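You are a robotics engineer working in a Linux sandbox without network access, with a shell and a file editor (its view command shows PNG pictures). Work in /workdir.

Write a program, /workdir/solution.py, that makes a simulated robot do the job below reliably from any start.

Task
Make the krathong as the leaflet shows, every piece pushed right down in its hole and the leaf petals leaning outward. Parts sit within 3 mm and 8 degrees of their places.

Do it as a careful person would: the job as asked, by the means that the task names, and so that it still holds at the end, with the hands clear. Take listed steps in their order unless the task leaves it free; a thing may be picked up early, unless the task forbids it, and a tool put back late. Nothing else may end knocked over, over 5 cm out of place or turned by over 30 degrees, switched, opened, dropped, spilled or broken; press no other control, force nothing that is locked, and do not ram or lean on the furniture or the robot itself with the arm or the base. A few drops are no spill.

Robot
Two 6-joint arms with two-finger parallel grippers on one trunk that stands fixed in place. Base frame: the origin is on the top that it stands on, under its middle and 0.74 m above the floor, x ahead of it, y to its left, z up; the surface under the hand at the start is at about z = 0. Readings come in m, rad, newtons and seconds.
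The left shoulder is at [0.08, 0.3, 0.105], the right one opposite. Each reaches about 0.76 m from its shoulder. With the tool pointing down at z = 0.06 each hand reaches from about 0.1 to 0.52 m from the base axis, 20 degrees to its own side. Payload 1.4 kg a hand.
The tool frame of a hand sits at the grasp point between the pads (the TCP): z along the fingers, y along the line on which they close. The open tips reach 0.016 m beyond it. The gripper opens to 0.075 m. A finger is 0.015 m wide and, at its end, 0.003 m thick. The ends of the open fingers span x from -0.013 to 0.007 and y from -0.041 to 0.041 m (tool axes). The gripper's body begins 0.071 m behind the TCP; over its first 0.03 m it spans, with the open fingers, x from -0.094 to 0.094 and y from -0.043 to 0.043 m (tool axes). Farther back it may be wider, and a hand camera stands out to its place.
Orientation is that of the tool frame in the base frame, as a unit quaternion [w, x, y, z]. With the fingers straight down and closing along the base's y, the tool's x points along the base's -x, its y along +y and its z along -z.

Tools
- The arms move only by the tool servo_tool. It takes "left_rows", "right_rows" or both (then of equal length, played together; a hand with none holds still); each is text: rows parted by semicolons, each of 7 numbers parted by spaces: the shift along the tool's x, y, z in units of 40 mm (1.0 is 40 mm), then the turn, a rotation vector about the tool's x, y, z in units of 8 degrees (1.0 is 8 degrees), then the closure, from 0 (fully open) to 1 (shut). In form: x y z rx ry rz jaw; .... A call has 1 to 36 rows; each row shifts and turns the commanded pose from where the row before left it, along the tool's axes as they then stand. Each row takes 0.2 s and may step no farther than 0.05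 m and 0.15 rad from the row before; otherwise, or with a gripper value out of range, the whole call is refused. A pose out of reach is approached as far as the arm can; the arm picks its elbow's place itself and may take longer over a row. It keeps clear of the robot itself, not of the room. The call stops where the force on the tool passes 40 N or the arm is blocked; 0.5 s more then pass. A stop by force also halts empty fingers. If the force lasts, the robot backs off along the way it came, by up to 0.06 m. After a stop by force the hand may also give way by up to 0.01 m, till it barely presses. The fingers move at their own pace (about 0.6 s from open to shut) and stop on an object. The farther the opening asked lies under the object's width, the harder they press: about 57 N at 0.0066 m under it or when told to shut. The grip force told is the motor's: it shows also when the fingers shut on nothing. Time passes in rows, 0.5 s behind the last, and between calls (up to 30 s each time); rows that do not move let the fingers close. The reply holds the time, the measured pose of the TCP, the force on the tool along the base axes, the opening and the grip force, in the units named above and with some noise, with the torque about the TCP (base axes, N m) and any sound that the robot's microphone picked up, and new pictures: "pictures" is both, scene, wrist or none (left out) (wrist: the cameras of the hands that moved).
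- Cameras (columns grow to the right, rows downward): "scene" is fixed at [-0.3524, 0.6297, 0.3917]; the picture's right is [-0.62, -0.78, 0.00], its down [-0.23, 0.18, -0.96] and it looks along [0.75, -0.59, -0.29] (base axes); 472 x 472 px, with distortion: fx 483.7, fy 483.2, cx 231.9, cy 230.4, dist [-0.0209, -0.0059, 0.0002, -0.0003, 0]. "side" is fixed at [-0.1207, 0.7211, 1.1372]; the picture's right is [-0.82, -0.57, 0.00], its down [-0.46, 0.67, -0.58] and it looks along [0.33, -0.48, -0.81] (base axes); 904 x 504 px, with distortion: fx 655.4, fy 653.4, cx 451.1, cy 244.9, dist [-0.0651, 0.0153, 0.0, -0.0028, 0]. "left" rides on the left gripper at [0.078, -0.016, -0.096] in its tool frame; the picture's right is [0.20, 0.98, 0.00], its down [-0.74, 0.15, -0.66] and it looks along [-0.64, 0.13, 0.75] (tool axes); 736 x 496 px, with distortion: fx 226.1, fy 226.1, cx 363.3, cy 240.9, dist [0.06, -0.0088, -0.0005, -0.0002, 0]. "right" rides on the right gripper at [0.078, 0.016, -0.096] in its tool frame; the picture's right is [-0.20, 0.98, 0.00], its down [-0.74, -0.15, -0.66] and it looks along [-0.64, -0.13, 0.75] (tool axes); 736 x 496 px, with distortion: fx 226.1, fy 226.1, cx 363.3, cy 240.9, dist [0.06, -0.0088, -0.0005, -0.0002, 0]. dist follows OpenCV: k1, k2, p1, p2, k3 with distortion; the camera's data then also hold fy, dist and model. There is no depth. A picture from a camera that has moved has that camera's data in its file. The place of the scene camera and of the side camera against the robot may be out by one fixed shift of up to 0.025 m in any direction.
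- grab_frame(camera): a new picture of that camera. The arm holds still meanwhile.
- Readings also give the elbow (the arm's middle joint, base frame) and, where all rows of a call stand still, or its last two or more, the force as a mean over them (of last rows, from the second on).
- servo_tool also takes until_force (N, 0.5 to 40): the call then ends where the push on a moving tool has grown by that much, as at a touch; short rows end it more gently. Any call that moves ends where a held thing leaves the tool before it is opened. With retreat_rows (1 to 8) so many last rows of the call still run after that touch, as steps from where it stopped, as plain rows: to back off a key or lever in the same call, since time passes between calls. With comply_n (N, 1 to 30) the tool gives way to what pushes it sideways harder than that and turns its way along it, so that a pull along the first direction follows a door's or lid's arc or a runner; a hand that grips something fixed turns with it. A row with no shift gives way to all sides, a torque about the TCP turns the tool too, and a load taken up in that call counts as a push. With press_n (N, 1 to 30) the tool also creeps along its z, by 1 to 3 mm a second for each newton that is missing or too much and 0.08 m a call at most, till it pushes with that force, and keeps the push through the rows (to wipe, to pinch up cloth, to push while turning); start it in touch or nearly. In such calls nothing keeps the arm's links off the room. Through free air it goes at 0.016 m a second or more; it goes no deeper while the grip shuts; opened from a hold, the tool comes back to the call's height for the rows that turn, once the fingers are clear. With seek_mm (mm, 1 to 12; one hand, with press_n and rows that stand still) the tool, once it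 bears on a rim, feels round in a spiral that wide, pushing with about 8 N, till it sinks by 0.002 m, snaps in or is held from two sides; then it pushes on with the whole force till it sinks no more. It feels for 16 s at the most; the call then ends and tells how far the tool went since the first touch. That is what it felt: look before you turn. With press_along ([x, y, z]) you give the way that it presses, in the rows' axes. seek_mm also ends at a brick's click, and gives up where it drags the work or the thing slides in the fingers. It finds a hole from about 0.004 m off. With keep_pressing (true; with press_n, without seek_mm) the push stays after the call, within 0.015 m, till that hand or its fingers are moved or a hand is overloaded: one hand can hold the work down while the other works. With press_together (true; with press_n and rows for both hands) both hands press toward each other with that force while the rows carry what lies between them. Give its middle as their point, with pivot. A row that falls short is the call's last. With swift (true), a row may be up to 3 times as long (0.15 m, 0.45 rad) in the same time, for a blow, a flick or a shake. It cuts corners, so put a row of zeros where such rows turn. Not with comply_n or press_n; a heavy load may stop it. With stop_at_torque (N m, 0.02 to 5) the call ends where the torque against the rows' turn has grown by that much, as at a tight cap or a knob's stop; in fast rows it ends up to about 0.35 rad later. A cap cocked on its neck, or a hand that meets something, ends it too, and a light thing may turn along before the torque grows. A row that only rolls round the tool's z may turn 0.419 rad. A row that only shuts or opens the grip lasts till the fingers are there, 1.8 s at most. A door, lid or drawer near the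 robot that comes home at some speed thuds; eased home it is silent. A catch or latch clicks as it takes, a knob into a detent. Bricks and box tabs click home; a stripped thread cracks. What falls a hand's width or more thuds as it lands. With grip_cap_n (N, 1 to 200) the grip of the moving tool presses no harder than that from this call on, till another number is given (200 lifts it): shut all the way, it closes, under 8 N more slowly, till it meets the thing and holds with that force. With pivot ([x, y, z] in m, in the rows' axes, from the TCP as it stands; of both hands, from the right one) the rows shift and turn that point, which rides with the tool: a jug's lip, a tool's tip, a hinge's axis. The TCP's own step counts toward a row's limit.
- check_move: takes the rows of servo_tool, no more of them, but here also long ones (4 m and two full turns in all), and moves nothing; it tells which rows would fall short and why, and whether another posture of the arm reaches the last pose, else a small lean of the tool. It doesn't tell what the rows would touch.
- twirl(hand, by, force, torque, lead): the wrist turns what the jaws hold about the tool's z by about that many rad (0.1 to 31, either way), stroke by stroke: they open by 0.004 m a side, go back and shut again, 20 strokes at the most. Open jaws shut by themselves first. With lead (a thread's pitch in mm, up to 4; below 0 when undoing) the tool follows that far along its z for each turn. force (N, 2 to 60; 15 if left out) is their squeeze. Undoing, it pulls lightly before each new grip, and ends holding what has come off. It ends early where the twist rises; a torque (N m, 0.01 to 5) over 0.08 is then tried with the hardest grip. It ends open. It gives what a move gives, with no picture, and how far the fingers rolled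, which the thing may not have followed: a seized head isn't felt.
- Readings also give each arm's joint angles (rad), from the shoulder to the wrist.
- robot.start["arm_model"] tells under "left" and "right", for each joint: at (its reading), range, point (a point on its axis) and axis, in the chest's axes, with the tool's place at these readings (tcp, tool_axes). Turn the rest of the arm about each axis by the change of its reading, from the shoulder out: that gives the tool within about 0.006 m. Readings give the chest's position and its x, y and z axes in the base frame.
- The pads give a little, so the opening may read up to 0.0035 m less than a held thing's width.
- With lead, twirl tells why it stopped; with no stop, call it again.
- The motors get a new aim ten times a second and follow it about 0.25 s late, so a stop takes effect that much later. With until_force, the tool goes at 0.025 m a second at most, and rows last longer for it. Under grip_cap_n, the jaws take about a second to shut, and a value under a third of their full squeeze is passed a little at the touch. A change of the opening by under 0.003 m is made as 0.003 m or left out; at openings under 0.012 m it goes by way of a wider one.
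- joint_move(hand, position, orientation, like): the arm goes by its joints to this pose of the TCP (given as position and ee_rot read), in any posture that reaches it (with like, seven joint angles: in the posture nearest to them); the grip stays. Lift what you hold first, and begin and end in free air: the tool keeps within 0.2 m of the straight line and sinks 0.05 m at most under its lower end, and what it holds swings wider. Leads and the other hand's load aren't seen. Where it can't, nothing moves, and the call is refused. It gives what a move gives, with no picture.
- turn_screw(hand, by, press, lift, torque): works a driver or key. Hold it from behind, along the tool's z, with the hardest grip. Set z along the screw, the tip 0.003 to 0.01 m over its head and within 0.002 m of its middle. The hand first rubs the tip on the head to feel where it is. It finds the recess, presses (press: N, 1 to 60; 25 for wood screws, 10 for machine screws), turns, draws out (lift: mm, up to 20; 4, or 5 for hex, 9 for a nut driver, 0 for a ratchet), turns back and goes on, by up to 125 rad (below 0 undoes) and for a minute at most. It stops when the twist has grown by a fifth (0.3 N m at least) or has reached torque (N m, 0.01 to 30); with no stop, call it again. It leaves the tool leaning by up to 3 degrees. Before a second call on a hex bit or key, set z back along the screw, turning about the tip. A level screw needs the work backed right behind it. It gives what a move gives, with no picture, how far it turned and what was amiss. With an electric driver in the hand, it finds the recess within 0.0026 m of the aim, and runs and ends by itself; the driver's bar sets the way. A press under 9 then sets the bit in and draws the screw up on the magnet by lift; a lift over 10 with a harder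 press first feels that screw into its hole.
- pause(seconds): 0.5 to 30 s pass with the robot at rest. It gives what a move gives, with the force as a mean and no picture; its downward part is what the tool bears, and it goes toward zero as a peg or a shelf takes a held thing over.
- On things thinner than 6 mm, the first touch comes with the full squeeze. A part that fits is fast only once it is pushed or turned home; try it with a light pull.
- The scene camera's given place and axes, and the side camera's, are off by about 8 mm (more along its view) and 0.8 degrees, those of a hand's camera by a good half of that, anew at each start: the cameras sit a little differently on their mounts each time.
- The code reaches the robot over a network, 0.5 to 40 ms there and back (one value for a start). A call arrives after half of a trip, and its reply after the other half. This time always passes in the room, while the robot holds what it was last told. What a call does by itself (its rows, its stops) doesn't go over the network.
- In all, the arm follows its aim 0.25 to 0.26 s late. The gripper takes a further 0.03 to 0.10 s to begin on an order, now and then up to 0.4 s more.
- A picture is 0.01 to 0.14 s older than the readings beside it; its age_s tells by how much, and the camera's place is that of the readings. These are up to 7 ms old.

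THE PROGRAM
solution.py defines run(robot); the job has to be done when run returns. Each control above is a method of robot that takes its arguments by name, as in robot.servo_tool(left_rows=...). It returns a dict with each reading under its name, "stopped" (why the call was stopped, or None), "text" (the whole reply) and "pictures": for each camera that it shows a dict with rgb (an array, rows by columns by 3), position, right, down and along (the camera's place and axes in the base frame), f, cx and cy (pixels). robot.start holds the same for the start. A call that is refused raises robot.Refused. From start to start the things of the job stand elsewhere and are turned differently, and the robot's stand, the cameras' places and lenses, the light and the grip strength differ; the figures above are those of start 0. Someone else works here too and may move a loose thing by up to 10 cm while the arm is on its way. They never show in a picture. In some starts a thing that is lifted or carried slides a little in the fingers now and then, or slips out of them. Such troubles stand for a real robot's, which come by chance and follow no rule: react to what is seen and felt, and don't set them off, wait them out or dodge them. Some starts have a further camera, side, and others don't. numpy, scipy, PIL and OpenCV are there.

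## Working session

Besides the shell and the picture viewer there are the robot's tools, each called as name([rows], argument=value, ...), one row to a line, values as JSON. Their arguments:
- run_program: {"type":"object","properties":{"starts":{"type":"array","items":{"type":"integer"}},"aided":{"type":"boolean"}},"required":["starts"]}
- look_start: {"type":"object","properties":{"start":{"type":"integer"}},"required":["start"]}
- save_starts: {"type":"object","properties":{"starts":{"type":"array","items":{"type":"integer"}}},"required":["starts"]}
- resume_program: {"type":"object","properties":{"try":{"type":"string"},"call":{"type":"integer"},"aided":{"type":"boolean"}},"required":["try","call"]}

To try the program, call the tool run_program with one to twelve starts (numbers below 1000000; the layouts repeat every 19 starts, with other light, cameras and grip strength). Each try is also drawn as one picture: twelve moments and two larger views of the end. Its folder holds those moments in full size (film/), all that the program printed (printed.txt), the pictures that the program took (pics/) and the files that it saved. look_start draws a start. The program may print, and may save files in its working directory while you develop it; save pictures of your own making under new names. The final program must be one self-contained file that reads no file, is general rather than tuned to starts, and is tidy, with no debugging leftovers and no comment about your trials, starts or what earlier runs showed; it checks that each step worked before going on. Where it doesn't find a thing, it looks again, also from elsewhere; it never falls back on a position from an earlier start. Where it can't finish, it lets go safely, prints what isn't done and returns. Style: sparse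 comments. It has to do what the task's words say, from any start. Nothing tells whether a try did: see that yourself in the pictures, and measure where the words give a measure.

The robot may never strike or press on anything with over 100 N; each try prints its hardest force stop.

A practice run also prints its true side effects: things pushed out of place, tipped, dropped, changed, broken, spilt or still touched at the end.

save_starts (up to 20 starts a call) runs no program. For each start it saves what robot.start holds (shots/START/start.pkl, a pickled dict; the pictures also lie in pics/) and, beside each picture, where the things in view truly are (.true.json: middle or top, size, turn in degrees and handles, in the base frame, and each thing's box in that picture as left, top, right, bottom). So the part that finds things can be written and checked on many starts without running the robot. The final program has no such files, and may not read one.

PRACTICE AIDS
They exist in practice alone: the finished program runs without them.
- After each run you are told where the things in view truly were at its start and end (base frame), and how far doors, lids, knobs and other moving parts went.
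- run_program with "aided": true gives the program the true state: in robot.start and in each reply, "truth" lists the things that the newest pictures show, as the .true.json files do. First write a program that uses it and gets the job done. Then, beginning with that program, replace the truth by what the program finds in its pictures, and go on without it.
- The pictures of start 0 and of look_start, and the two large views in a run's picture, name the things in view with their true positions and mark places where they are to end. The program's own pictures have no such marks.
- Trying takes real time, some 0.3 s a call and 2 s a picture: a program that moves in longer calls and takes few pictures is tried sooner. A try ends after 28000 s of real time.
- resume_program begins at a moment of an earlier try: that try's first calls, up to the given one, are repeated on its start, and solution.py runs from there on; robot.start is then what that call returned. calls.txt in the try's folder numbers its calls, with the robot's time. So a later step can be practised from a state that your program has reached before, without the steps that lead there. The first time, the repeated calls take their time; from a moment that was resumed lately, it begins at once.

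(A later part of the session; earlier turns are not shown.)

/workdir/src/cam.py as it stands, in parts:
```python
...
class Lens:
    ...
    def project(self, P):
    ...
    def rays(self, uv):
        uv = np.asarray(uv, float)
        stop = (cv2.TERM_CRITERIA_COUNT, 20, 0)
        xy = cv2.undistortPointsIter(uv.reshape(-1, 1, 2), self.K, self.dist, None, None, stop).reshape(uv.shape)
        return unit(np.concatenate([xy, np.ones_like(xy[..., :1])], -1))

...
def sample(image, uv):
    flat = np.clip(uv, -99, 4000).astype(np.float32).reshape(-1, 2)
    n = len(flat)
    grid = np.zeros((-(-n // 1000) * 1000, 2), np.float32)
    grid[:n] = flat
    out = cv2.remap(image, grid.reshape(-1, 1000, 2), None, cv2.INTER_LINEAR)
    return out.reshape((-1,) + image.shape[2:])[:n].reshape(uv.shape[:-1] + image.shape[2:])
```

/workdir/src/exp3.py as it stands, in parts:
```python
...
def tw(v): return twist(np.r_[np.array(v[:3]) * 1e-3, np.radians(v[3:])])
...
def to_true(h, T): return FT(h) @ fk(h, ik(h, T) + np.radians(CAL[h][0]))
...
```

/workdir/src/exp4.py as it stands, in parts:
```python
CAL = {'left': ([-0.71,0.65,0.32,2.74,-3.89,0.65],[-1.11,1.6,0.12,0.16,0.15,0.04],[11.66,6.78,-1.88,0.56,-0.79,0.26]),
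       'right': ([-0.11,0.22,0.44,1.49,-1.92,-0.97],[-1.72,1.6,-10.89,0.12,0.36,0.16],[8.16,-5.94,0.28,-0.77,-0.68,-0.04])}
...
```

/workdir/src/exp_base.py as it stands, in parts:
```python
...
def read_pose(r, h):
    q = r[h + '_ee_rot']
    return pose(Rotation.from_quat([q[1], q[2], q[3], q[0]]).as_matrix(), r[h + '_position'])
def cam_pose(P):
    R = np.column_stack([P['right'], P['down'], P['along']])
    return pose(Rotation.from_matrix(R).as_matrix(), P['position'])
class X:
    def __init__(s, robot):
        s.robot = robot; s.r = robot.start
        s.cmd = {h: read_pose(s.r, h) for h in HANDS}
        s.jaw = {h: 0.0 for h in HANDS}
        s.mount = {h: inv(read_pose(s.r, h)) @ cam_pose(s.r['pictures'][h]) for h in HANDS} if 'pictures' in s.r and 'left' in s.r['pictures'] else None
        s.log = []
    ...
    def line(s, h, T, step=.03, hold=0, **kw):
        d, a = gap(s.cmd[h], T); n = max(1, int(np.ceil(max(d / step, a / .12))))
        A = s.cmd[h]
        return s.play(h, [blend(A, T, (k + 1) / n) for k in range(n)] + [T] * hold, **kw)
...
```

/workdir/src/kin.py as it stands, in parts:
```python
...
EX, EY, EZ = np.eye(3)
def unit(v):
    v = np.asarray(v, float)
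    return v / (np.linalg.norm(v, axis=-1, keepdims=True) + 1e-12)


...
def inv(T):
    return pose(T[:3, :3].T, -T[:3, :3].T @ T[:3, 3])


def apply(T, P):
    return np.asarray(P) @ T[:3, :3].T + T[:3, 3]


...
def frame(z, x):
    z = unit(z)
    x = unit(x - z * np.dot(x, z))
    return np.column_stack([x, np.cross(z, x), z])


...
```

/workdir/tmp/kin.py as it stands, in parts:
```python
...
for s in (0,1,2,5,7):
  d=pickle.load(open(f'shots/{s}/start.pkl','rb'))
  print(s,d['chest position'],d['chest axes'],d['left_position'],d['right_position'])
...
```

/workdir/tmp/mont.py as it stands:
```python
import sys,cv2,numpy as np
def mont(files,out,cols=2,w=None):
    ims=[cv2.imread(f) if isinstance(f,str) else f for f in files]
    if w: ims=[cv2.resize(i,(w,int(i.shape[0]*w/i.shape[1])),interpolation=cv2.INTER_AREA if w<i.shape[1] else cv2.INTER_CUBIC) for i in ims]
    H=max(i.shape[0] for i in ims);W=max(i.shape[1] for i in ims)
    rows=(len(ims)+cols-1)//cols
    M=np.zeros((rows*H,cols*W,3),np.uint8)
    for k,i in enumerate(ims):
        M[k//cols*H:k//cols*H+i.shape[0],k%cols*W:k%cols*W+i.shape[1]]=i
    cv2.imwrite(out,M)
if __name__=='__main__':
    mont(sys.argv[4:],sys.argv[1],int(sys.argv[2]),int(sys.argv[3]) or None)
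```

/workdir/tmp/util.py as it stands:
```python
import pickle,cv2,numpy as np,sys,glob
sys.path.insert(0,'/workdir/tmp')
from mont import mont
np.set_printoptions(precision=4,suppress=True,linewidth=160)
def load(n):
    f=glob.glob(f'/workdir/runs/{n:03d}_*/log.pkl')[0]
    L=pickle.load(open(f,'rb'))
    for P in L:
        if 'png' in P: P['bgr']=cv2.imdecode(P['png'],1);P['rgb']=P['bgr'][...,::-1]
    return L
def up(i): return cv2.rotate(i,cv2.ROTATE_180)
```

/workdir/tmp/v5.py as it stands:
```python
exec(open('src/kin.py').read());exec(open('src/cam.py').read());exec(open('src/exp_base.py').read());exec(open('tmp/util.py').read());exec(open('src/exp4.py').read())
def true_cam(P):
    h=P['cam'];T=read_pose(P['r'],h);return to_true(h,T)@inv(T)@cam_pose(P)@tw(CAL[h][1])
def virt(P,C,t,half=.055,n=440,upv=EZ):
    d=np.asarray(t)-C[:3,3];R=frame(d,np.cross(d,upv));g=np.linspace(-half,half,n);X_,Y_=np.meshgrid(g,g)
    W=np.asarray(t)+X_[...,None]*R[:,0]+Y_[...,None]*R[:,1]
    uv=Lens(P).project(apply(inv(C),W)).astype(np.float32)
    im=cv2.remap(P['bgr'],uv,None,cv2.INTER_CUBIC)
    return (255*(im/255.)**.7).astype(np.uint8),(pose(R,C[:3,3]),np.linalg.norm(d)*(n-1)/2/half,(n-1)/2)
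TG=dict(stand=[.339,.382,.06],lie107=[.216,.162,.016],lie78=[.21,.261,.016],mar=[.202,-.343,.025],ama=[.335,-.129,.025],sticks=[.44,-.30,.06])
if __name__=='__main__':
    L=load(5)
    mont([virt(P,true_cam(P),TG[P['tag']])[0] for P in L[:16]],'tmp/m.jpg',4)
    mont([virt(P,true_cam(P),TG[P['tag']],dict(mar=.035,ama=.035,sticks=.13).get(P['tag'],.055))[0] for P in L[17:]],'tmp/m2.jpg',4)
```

View /workdir/tmp/m.jpg

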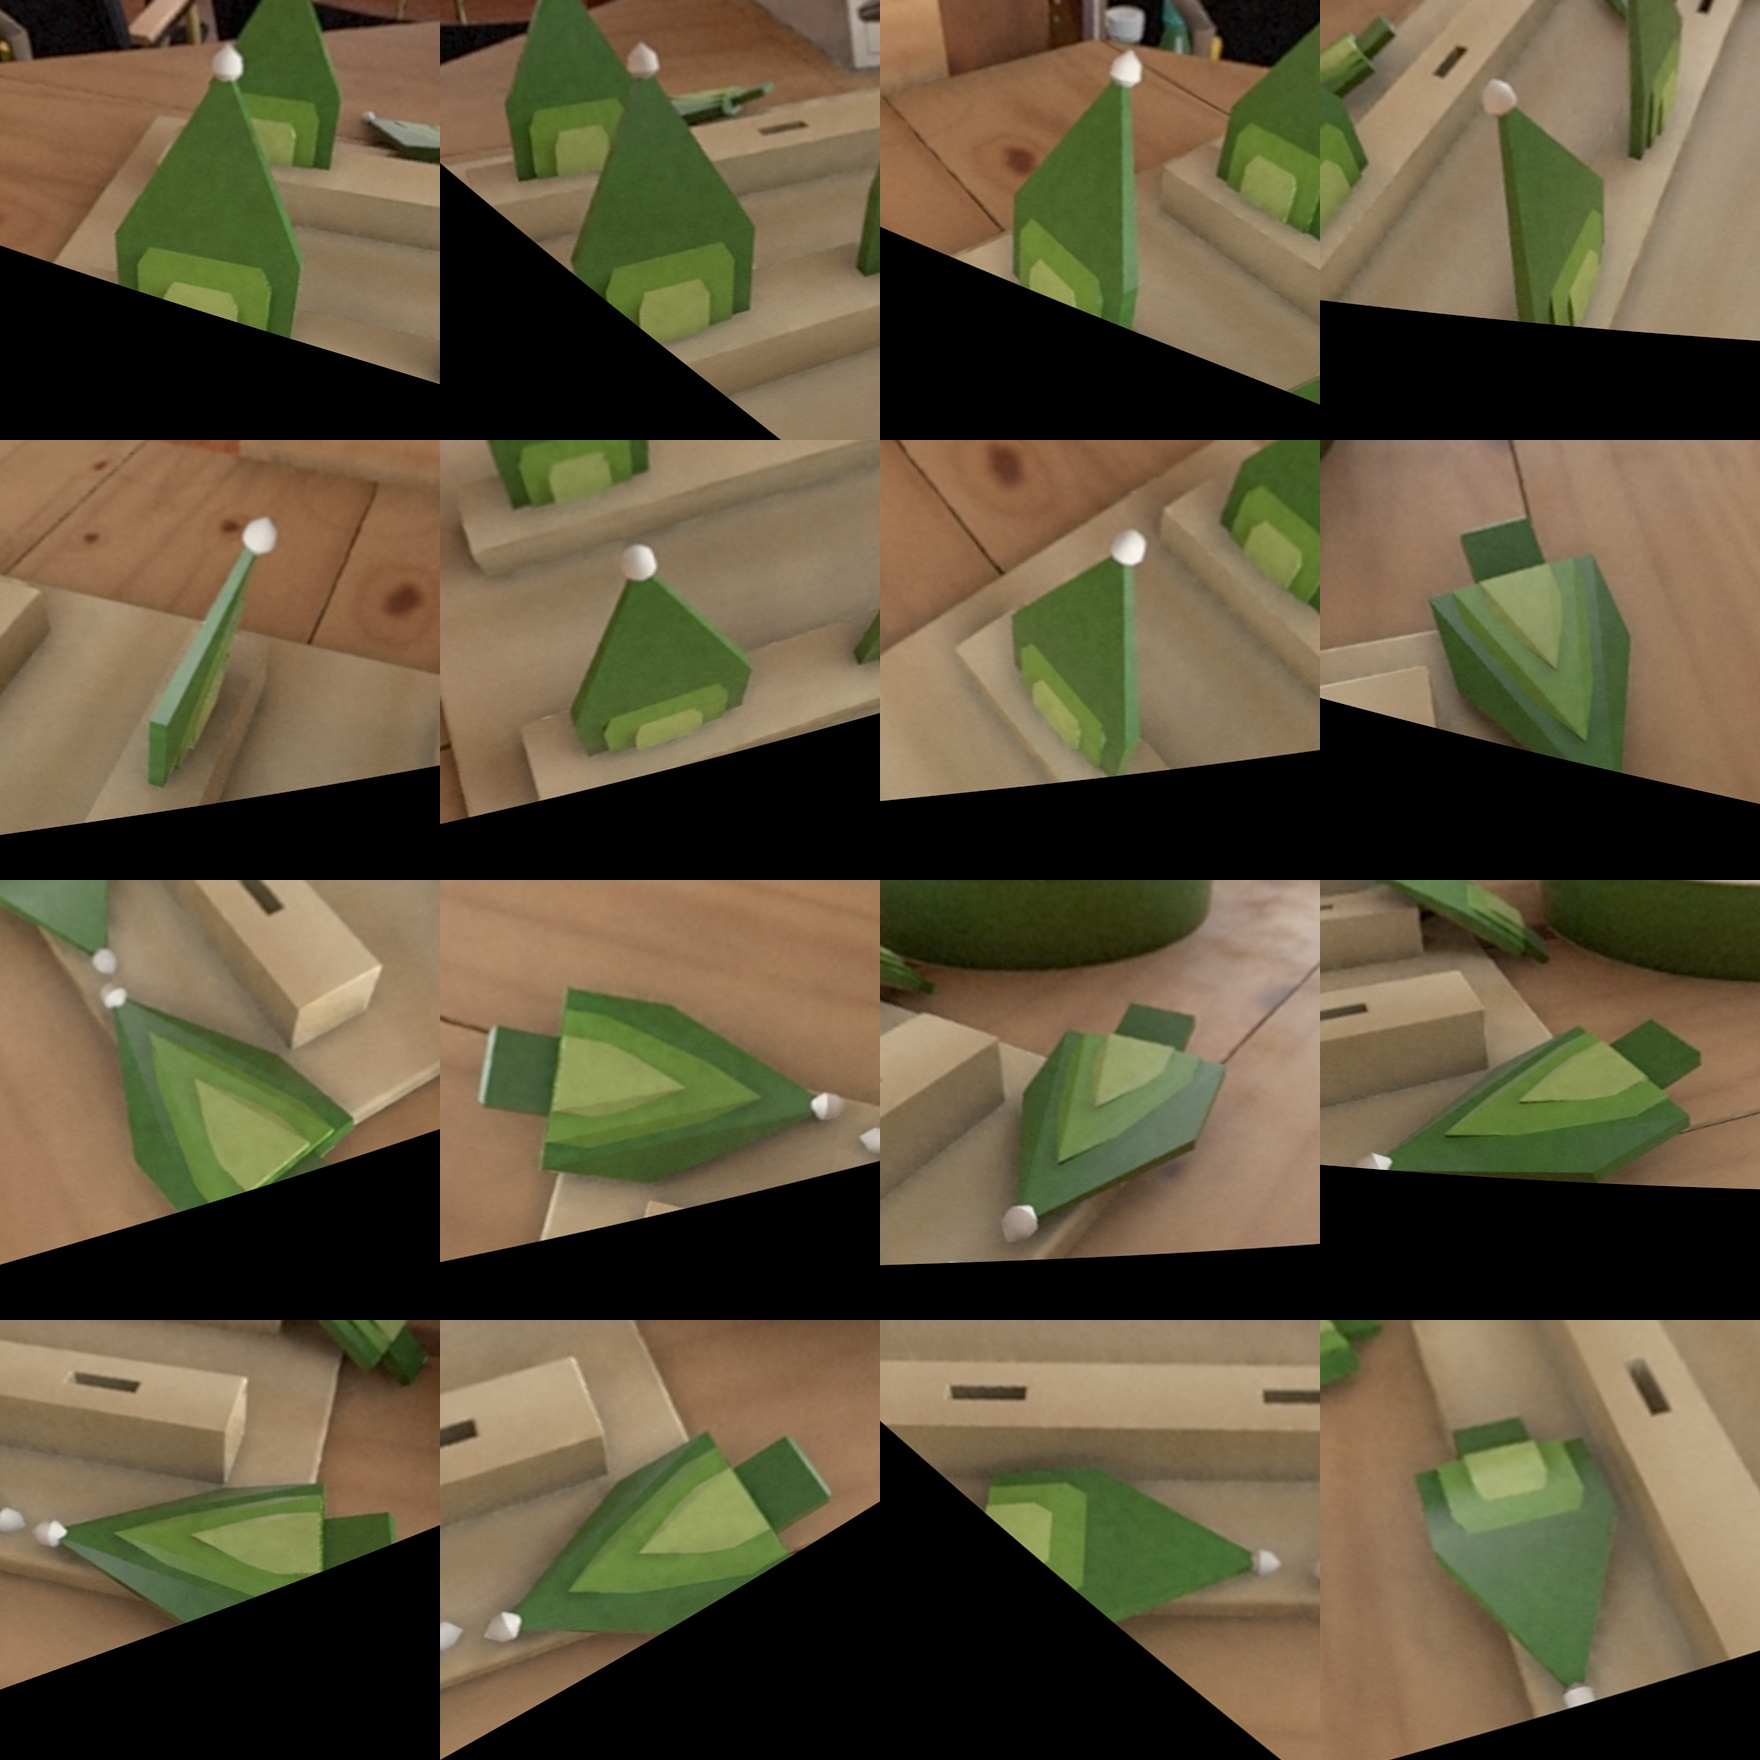

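View /workdir/tmp/m2.jpg

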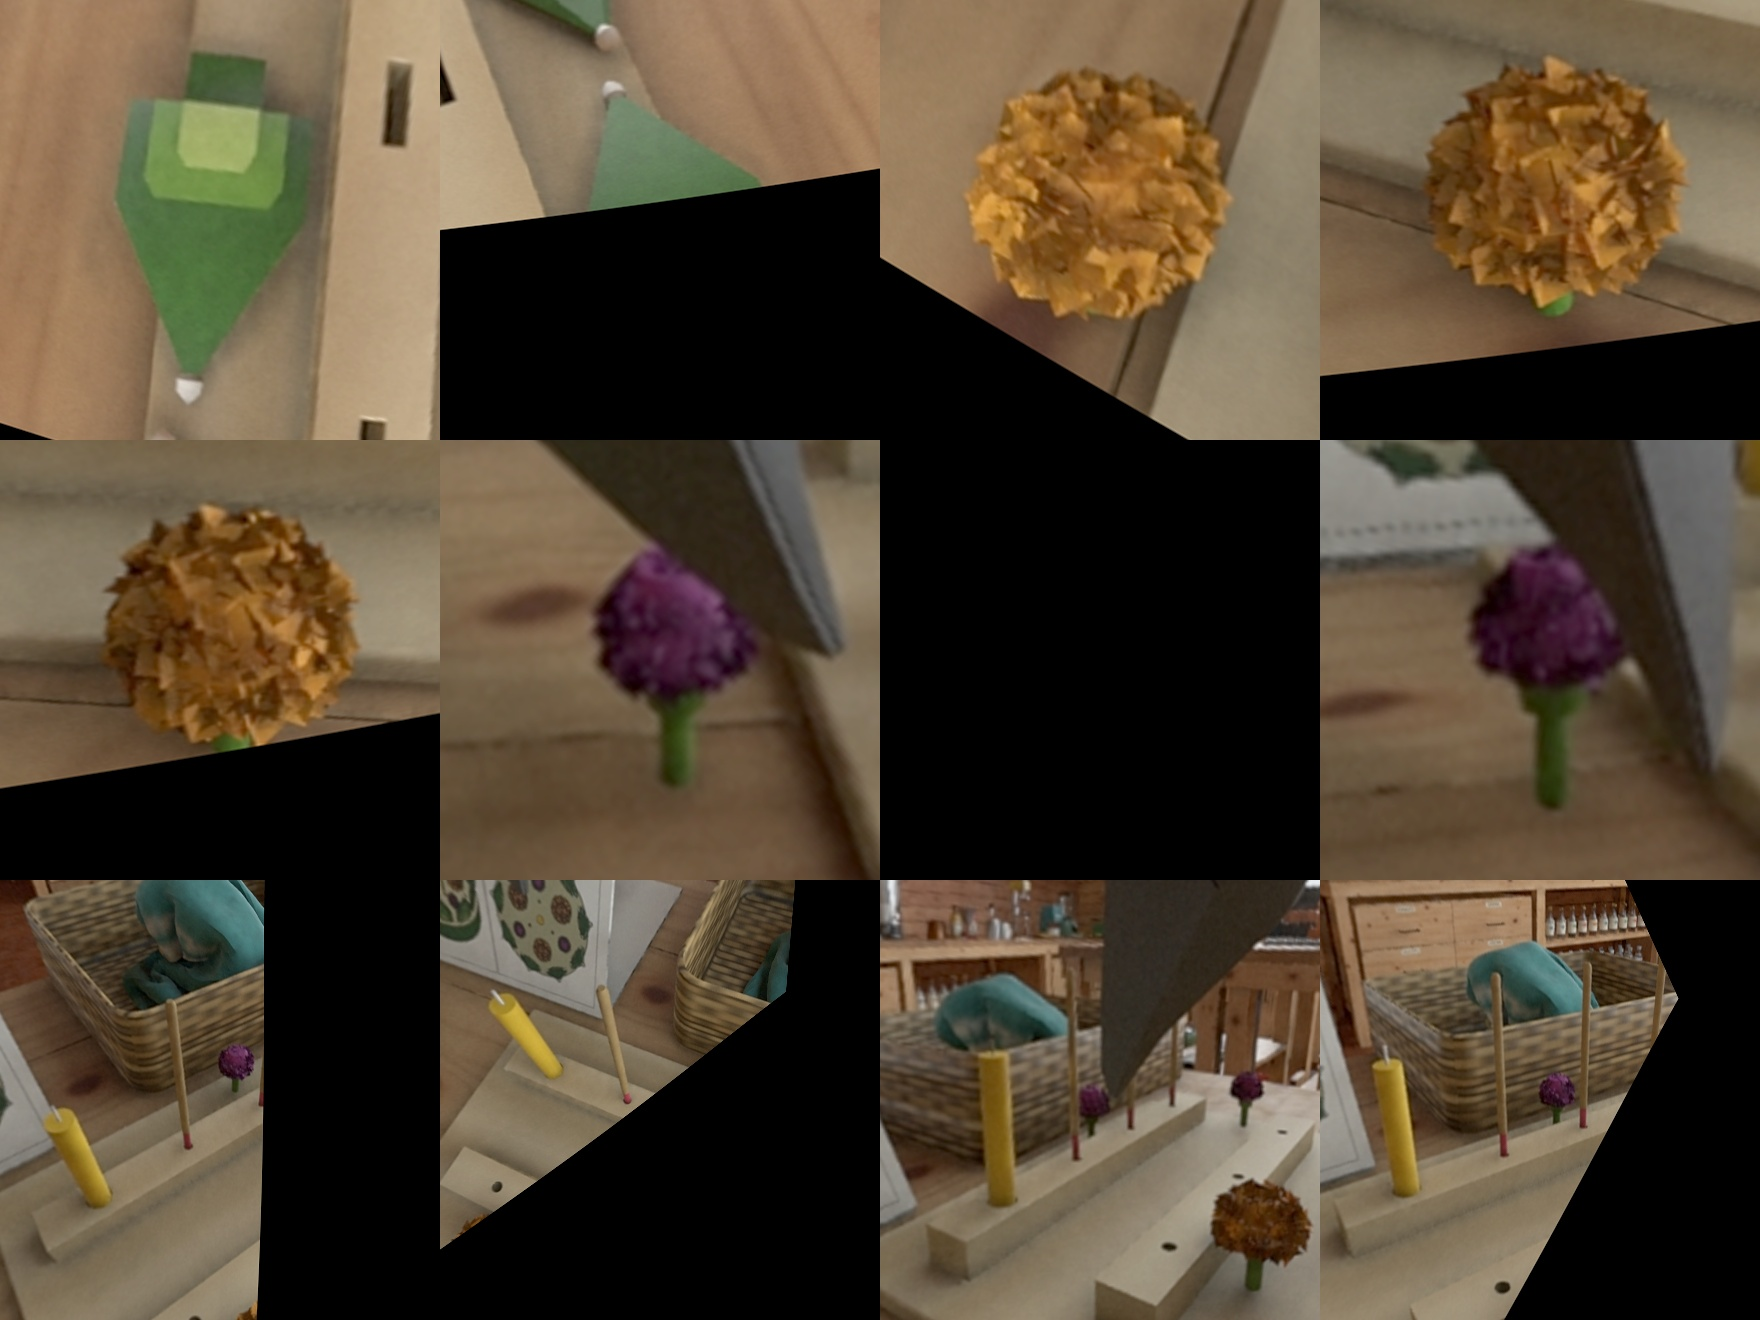

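```bash
cd /workdir
cat > tmp/tri.py <<'E'
__name__='x'
exec(open('tmp/v5.py').read())
L=load(5)
def solve(picks,tag):
    V={k:virt(L[k],true_cam(L[k]),TG[tag])[1] for k in picks}
    names=sorted({n for p in picks.values() for n in p});ks=list(picks)
    def f(x):
        P=x[:3*len(names)].reshape(-1,3)+TG[tag];D=x[3*len(names):].reshape(-1,3);r=[]
        for k,d in zip(ks,D):
            C,ff,c=V[k]
            for n,uv in picks[k].items():
                p=apply(inv(C),P[names.index(n)]+d);r+=list(p[:2]/p[2]*ff+c-(np.array(uv)-[k%4*440,k//4*440]))
        return np.r_[r,D.ravel()/.001]
    r=optimize.least_squares(f,np.zeros(3*len(names)+3*len(ks)),x_scale=.01)
    print('rms',r.fun.std(),(r.x[3*len(names):]*1e3).round(1))
    return dict(zip(names,r.x[:3*len(names)].reshape(-1,3)+TG[tag]))
S=solve({0:dict(bud=(228,65),sl=(116,235),sr=(301,262)),1:dict(bud=(642,62),sl=(577,274),sr=(755,228),br=(750,308),l1l=(617,265),l1r=(724,243)),
2:dict(bud=(1126,70),sl=(1015,200),bl=(1015,272),sr=(1123,297),srb=(1137,290)),3:dict(bud=(1499,97),sr=(1604,182),br=(1603,243)),
4:dict(bud=(259,537),sl=(166,725),bl=(165,785),slb=(150,718),blb=(150,778)),5:dict(bud=(639,563),sl=(572,715),sr=(750,672),bl=(590,755),br=(742,703),l1l=(612,720),l1r=(721,684)),
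6:dict(bud=(1128,548),sl=(1013,618),bl=(1017,660),sr=(1125,745),srb=(1140,738))},'stand')
o=(S['bl']+S['br'])/2;R=frame(EZ,S['sr']-S['sl'])
print(o)
for n,p in S.items(): print(n,((p-o)@R*1e3).round(1))
S=solve({7:dict(ta=(1462,535),tb=(1528,517),ba=(1430,600),bb=(1593,555),sa=(1458,693),sb=(1630,635),l1=(1587,740),l2=(1556,667)),
9:dict(tb=(494,1026),ta=(486,1103),bb=(568,989),ba=(542,1169),sb=(674,1005),sa=(648,1181),ap=(812,1107),bud=(826,1106),l1=(759,1098),l2=(684,1087)),
10:dict(ta=(1133,1004),tb=(1194,1014),ba=(1063,1031),bb=(1224,1064),sa=(1023,1095),sb=(1194,1140),bud=(1020,1223),l1=(1058,1161),l2=(1097,1104)),
11:dict(ta=(1651,1020),tb=(1700,1052),ba=(1580,1026),bb=(1688,1115),sb=(1594,1174),l1=(1446,1136),l2=(1520,1102)),
12:dict(ba=(324,1484),sa=(216,1490),l1=(116,1532),l2=(192,1538),bud=(50,1532),ta=(390,1513),ap=(64,1533)),
13:dict(ba=(709,1432),bb=(793,1553),ta=(785,1437),tb=(829,1495),sa=(625,1483),l1=(570,1591),l2=(640,1553),bud=(503,1626)),
8:dict(bud=(114,997),l1=(149,1035),l2=(196,1079),sb=(135,1160),sa=(279,1052),ba=(350,1117))},'lie107')
o=(S['ba']+S['bb'])/2;xx=unit(S['sa']-S['sb']+S['ba']-S['bb']);hz=unit(np.cross(xx,EZ));hz*=np.sign(hz@(S['bud']-o))
R=frame(hz*np.sin(np.radians(107))+EZ*np.cos(np.radians(107)),xx);print(o,R[:,1])
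for n,p in S.items(): print(n,((p-o)@R*1e3).round(1))
E
python3 tmp/tri.py
```

```text
rms 9.331705161205667 [  0.5  10.3  -5.9   1.4   6.5  -6.1  -4.3  11.3  -4.4  -3.9   5.8  -7.3  13.6 -54.2  34.6  -3.4   9.2  -5.7  -3.9  11.2  -5.1]
[0.3321 0.3729 0.0306]
bl [-23.6  -0.7   0.4]
blb [ 49.8  39.8 118.4]
br [23.6  0.7 -0.4]
bud [-2.2 20.6 72.2]
l1l [-15.4   0.6  28.3]
l1r [14.5  2.1 25.8]
sl [-23.6   2.9  24.3]
slb [ 46.3  37.4 110.6]
sr [22.9  2.9 28.5]
srb [22.8  7.6 27.4]
rms 2.158399028960387 [ 0.4 -0.4  0.4 -0.3 -1.1  0.1 -0.   0.9 -0.1 -0.9  0.3  0.7 -0.6  0.   0.7  1.2 -0.4 -1.2  0.3  0.6 -0.5]
[0.2191 0.1369 0.0188] [ 0.0321 -0.2913 -0.9561]
ap [ -0.6 -15.2  62.8]
ba [22.6  0.2  0.1]
bb [-22.6  -0.2  -0.1]
bud [ -1.3 -16.7  66.2]
l1 [ -1.2 -13.6  49. ]
l2 [ -1.3 -10.   30.1]
sa [22.3 -2.6 27.1]
sb [-24.2  -2.2  26.7]
ta [  8.8   0.3 -15.7]
tb [-10.3   0.6 -16.2]
```

```bash
cd /workdir
python3 - <<'E'
exec(open('tmp/util.py').read())
L=load(3);L4=load(4)
out=[]
m=np.mean([P['bgr'] for P in L if P['cam']=='left'],0)
def crop(im,x0,x1,y0,y1,s=3):
    im=cv2.resize((255*(im[y0:y1,x0:x1]/255.)**.55).astype(np.uint8),None,fx=s,fy=s,interpolation=cv2.INTER_CUBIC)
    for x in range((x0+49)//50*50,x1,50): cv2.putText(im,str(x),(int((x-x0+.5)*s),12),0,.45,(0,255,255));cv2.line(im,(int((x-x0+.5)*s),0),(int((x-x0+.5)*s),20),(0,255,255))
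    for y in range((y0+49)//50*50,y1,50): cv2.putText(im,str(y),(0,int((y-y0+.5)*s)),0,.45,(0,255,255));cv2.line(im,(0,int((y-y0+.5)*s)),(20,int((y-y0+.5)*s)),(0,255,255))
    return im
mont([crop(m,140,570,185,440,4),crop(L4[4]['bgr'],140,570,185,440,4)],'tmp/m.jpg',1)
E
```

```text
(no output)
```

View /workdir/tmp/m.jpg

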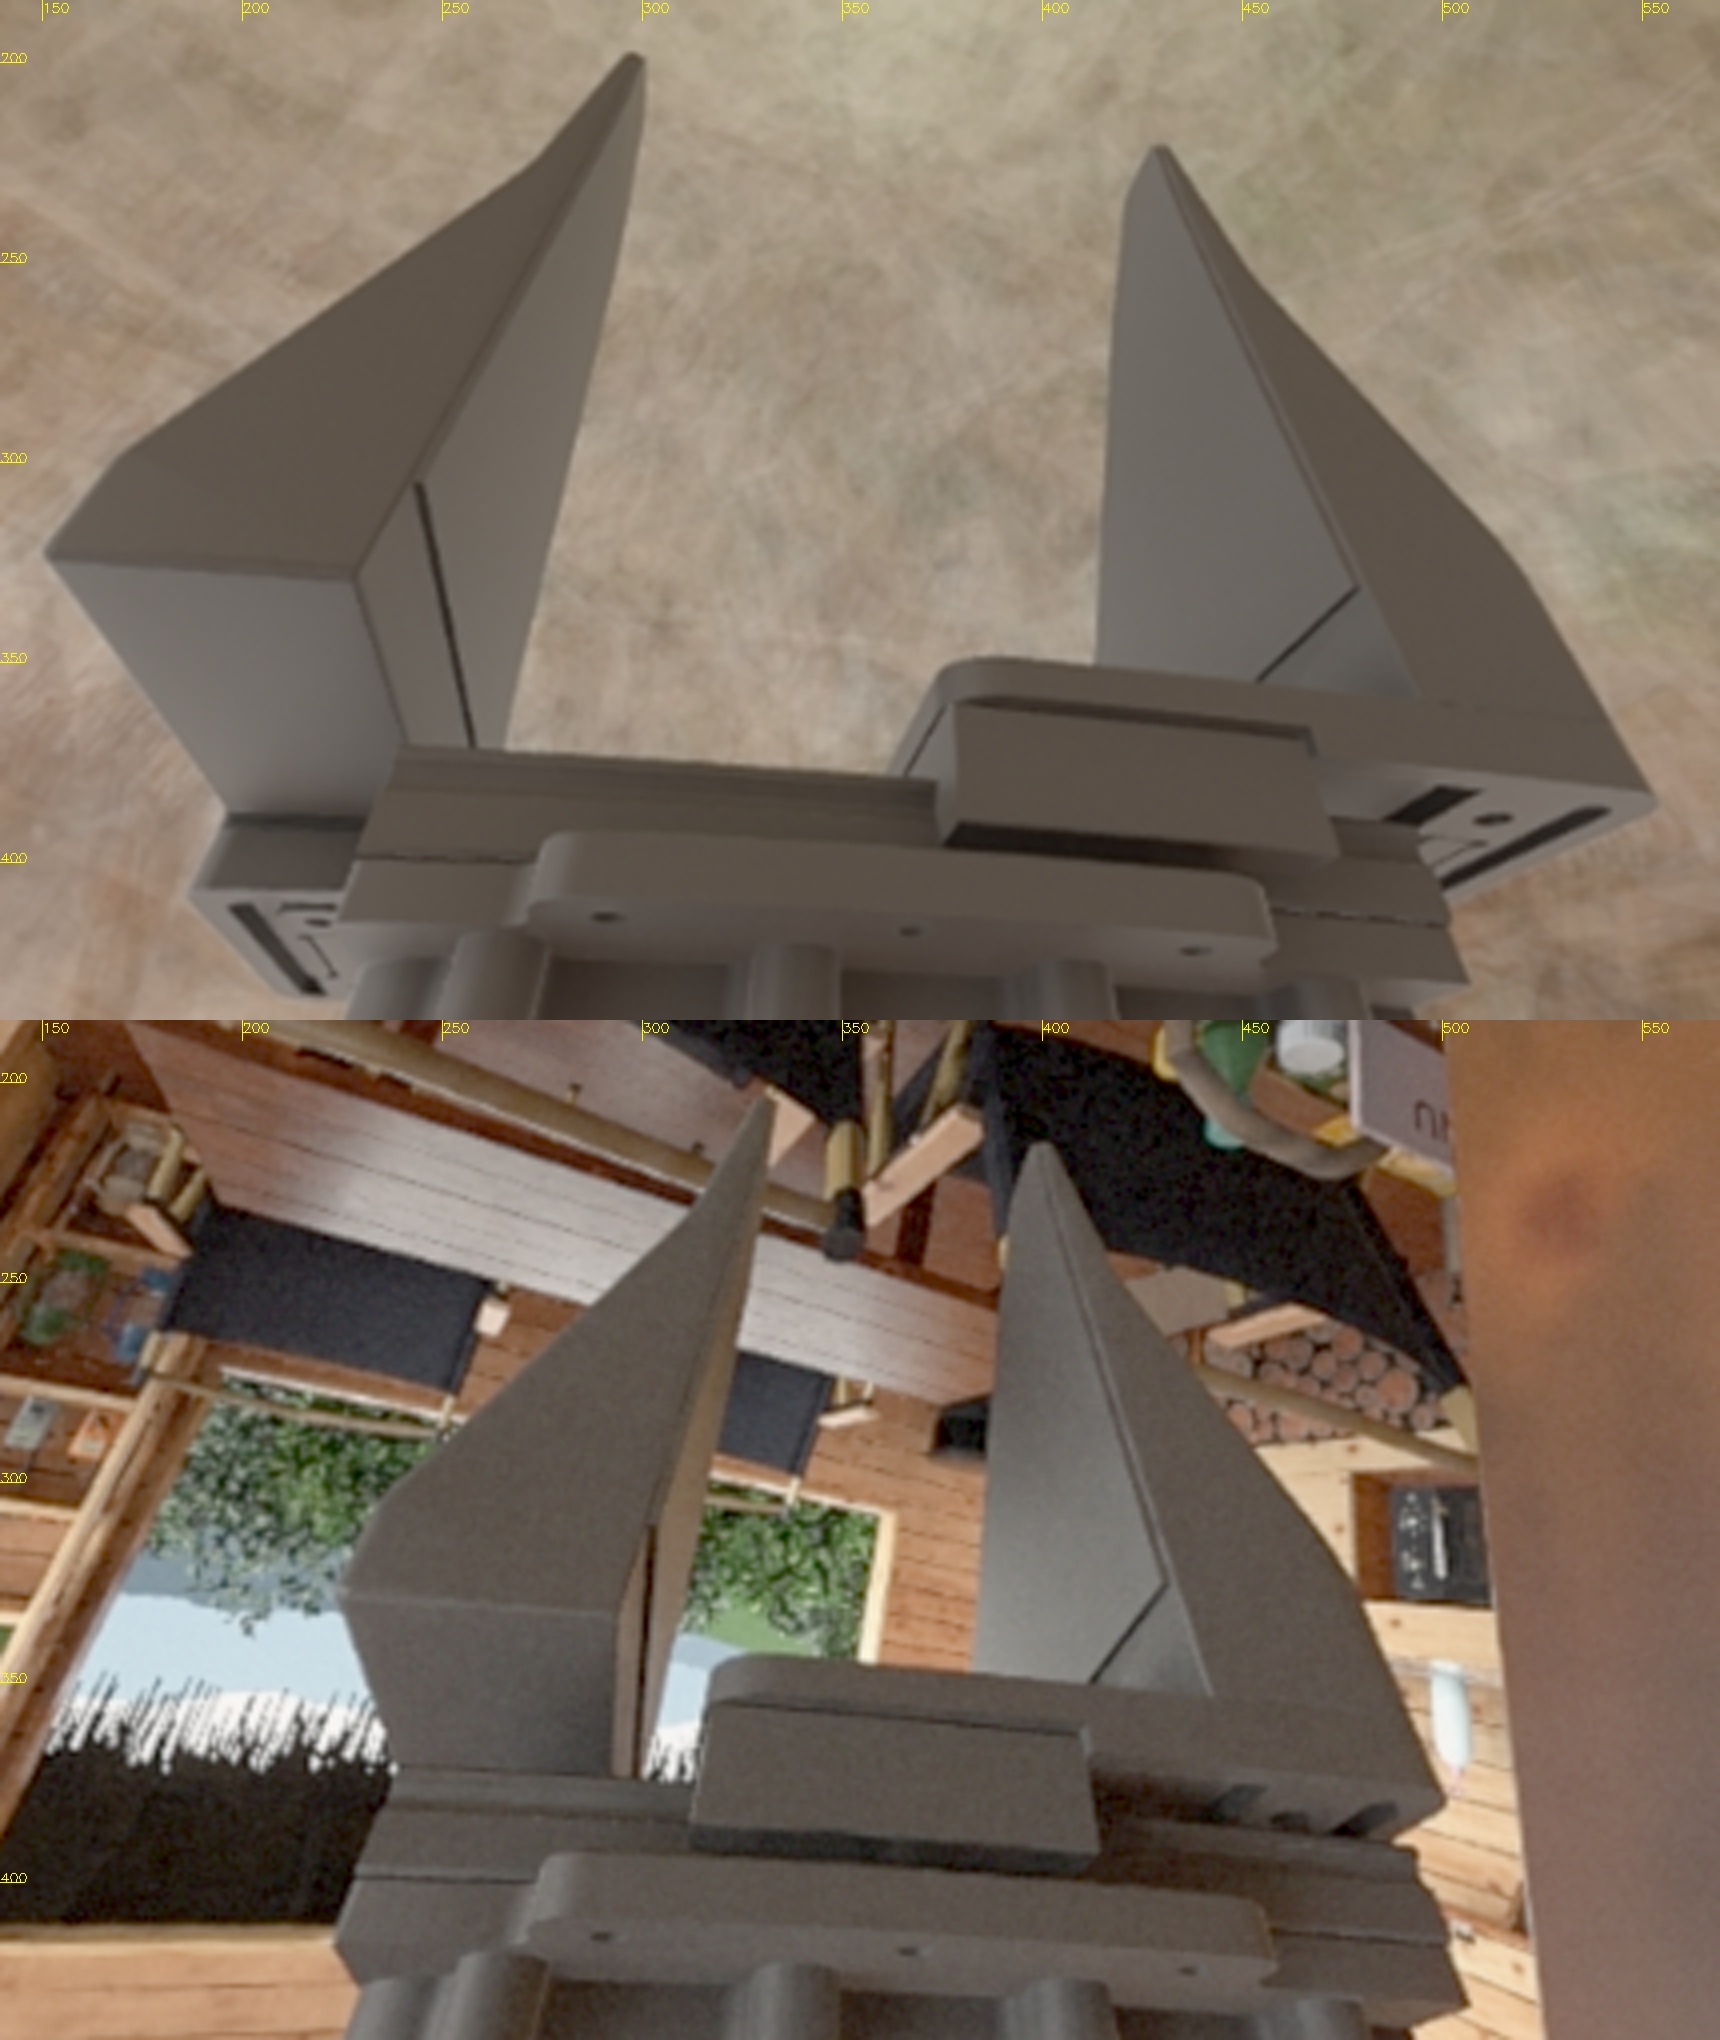

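```bash
cd /workdir; cat > tmp/tri2.py <<'E'
__name__='x'
exec(open('tmp/v5.py').read())
L4=load(4);P=L4[0];lens=Lens(P);M=inv(read_pose(P['r'],'left'))@cam_pose(P)@tw(CAL['left'][1]);print(M)
def ray(p): return M[:3,:3]@lens.rays(np.array([140+p[0]/4-.375,185+p[1]/4-.375]))
c=M[:3,3]
for n,s,a,b in [('Atip',-1,(632,56),(769,76)),('Ak1',-1,(532,166),(690,190)),('Ak2',-1,(118,460),(375,490)),('Acorner',-1,(44,552),(340,570)),('Ain',-1,(355,575),(617,593)),('Apad',-1,(417,484),(652,505)),
 ('Btip',1,(1160,147),(1043,122)),('Bback',1,(1127,203),(1012,175)),('Bk1',1,(1252,278),(1130,255)),('Bk2',1,(1515,560),(1340,555)),('Bcorner',1,(1658,800),(1447,783)),('Bpad',1,(1357,588),(1166,562)),('Bcar',1,(945,668),(715,642)),('Bblk',1,(1337,853),(1098,825)),('Bblk2',1,(945,843),(690,820))]:
    d1,d2=ray(a),ray(b);t,res,*_=np.linalg.lstsq(np.c_[d1,-d2],np.array([0,s*.0185,0]),rcond=None)
    print(n,((c+t[0]*d1)*1e3).round(1),np.sqrt(res)*1e3)
for n,y,p in [('Atip',-.0375,(636,56)),('Aback',-.0375,(646,92)),('Aback2',-.0375,(622,230)),('Alow',-.0375,(505,748)),('Btip',.0375,(1155,147)),('Bback',.0375,(1127,203)),('Bback2',.0375,(1112,340)),('Blow',.0375,(1096,665))]:
    d=ray(p);print(n,((c+d*(y-c[1])/d[1])*1e3).round(1))
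# side view of the left gripper by the right camera, in the left tool's xz plane
out=[]
for P in [P for P in L4 if P['tag']=='gripper'][1:4:2]:
    T=to_true('left',read_pose(P['r'],'left'));C=true_cam(P);cc=apply(inv(T),C[:3,3]);print(cc)
    g=np.arange(-.13,.12,.0004);X_,Z_=np.meshgrid(g,np.arange(-.25,.03,.0004))
    W=np.stack([X_,0*X_+np.sign(cc[1])*.045,Z_],-1) if abs(cc[1])>abs(cc[0]) else np.stack([0*X_-.06,X_,Z_],-1)
    im=(255*(sample(P['bgr'],Lens(P).project(apply(inv(C)@T,W)))/255.)**.55).astype(np.uint8)
    for v in range(-120,120,20): cv2.line(im,(int((v+130)/.4),0),(int((v+130)/.4),700),(0,255,255) if v==0 else (120,200,120))
    for v in range(-240,30,20): cv2.line(im,(0,int((v+250)/.4)),(700,int((v+250)/.4)),(0,255,255) if v==0 else (120,200,120))
    out.append(im)
mont(out,'tmp/m.jpg',2)
E
python3 tmp/tri2.py
```

```text
[[ 0.2018 -0.7401 -0.6415  0.077 ]
 [ 0.9794  0.1511  0.1337 -0.0162]
 [-0.002  -0.6553  0.7553 -0.0979]
 [ 0.      0.      0.      1.    ]]
Atip [  7.4 -38.   10.6] [0.5747]
Ak1 [  3.6 -45.  -11. ] [0.0622]
Ak2 [  4.2 -62.8 -54.5] [0.574]
Acorner [  6.5 -61.5 -63.2] [0.1615]
Ain [  6.6 -41.8 -63.4] [0.1572]
Apad [  5.9 -40.8 -55.3] [0.1116]
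Btip [ 5.9 39.5 13. ] [0.7478]
Bback [-2.  36.4  8.5] [1.39]
Bk1 [-2.4 52.8 -4. ] [0.5862]
Bk2 [  6.4  60.5 -50.6] [1.6531]
Bcorner [  5.4  62.  -70.4] [0.4619]
Bpad [  6.1  42.1 -55.6] [0.2089]
Bcar [  4.    3.1 -65.6] [0.4068]
Bblk [  4.5  32.3 -76.1] [0.3772]
Bblk2 [  1.    3.3 -76.5] [0.4237]
Atip [  7.5 -37.5  10.7]
Aback [ -3.5 -37.5  18.5]
Aback2 [-17.7 -37.5   3. ]
Alow [-50.1 -37.5 -54.9]
Btip [ 7.4 37.5 10.5]
Bback [-3.6 37.5 10.7]
Bback2 [-18.2  37.5  -4.8]
Blow [-44.4  37.5 -41.7]
[-0.2777 -0.032   0.0156]
[-0.0273 -0.234   0.0148]
```

View /workdir/tmp/m.jpg

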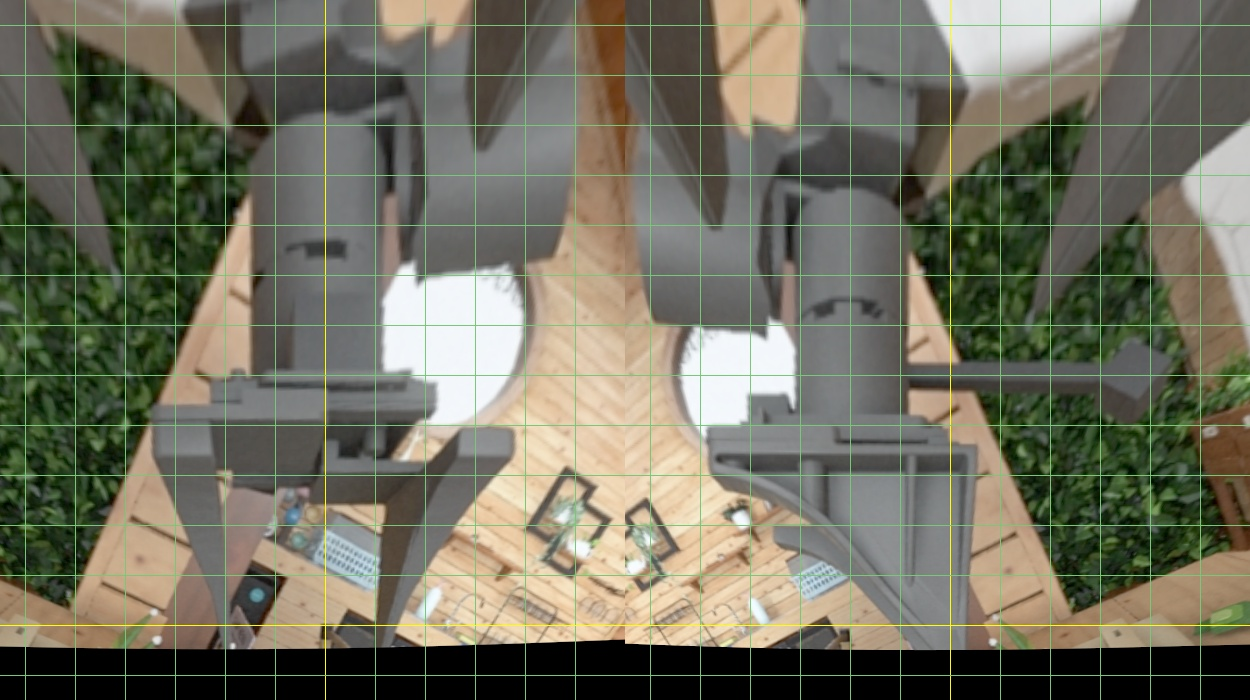

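```bash
cd /workdir
cat > tmp/lay.py <<'E'
exec(open('src/kin.py').read());exec(open('src/cam.py').read());exec(open('src/exp_base.py').read());exec(open('tmp/util.py').read())
import json
out=[]
for s in range(19):
    d=pickle.load(open(f'shots/{s}/start.pkl','rb'));P=d['pictures']['side']
    res=.0024;Y_,X_=np.meshgrid(np.arange(.7,-.75,-res),np.arange(.72,-.1,-res))
    im=np.ascontiguousarray(sample(P['rgb'],Lens(P).project(apply(inv(cam_pose(P)),np.stack([X_,Y_,0*X_+.01],-1))))[...,::-1])
    px=lambda x,y:(int((.7-y)/res),int((.72-x)/res))
    for x in(0,.2,.4,.6):
        for y in(-.6,-.3,0,.3,.6): cv2.drawMarker(im,px(x,y),(255,255,0),0,6)
    seen={tuple(t['centre']):t for f in glob.glob(f'shots/{s}/pics/*.true.json') for t in json.load(open(f))['things']}
    for c,t in seen.items(): cv2.circle(im,px(*c[:2]),3,(0,0,255) if t['tilt']>10 else (255,255,255),-1)
    cv2.putText(im,str(s),(5,25),0,.9,(0,255,255),2);out.append(im)
mont(out[:18],'tmp/m.jpg',3)
E
python3 tmp/lay.py
```

```text
(no output)
```

View /workdir/tmp/m.jpg

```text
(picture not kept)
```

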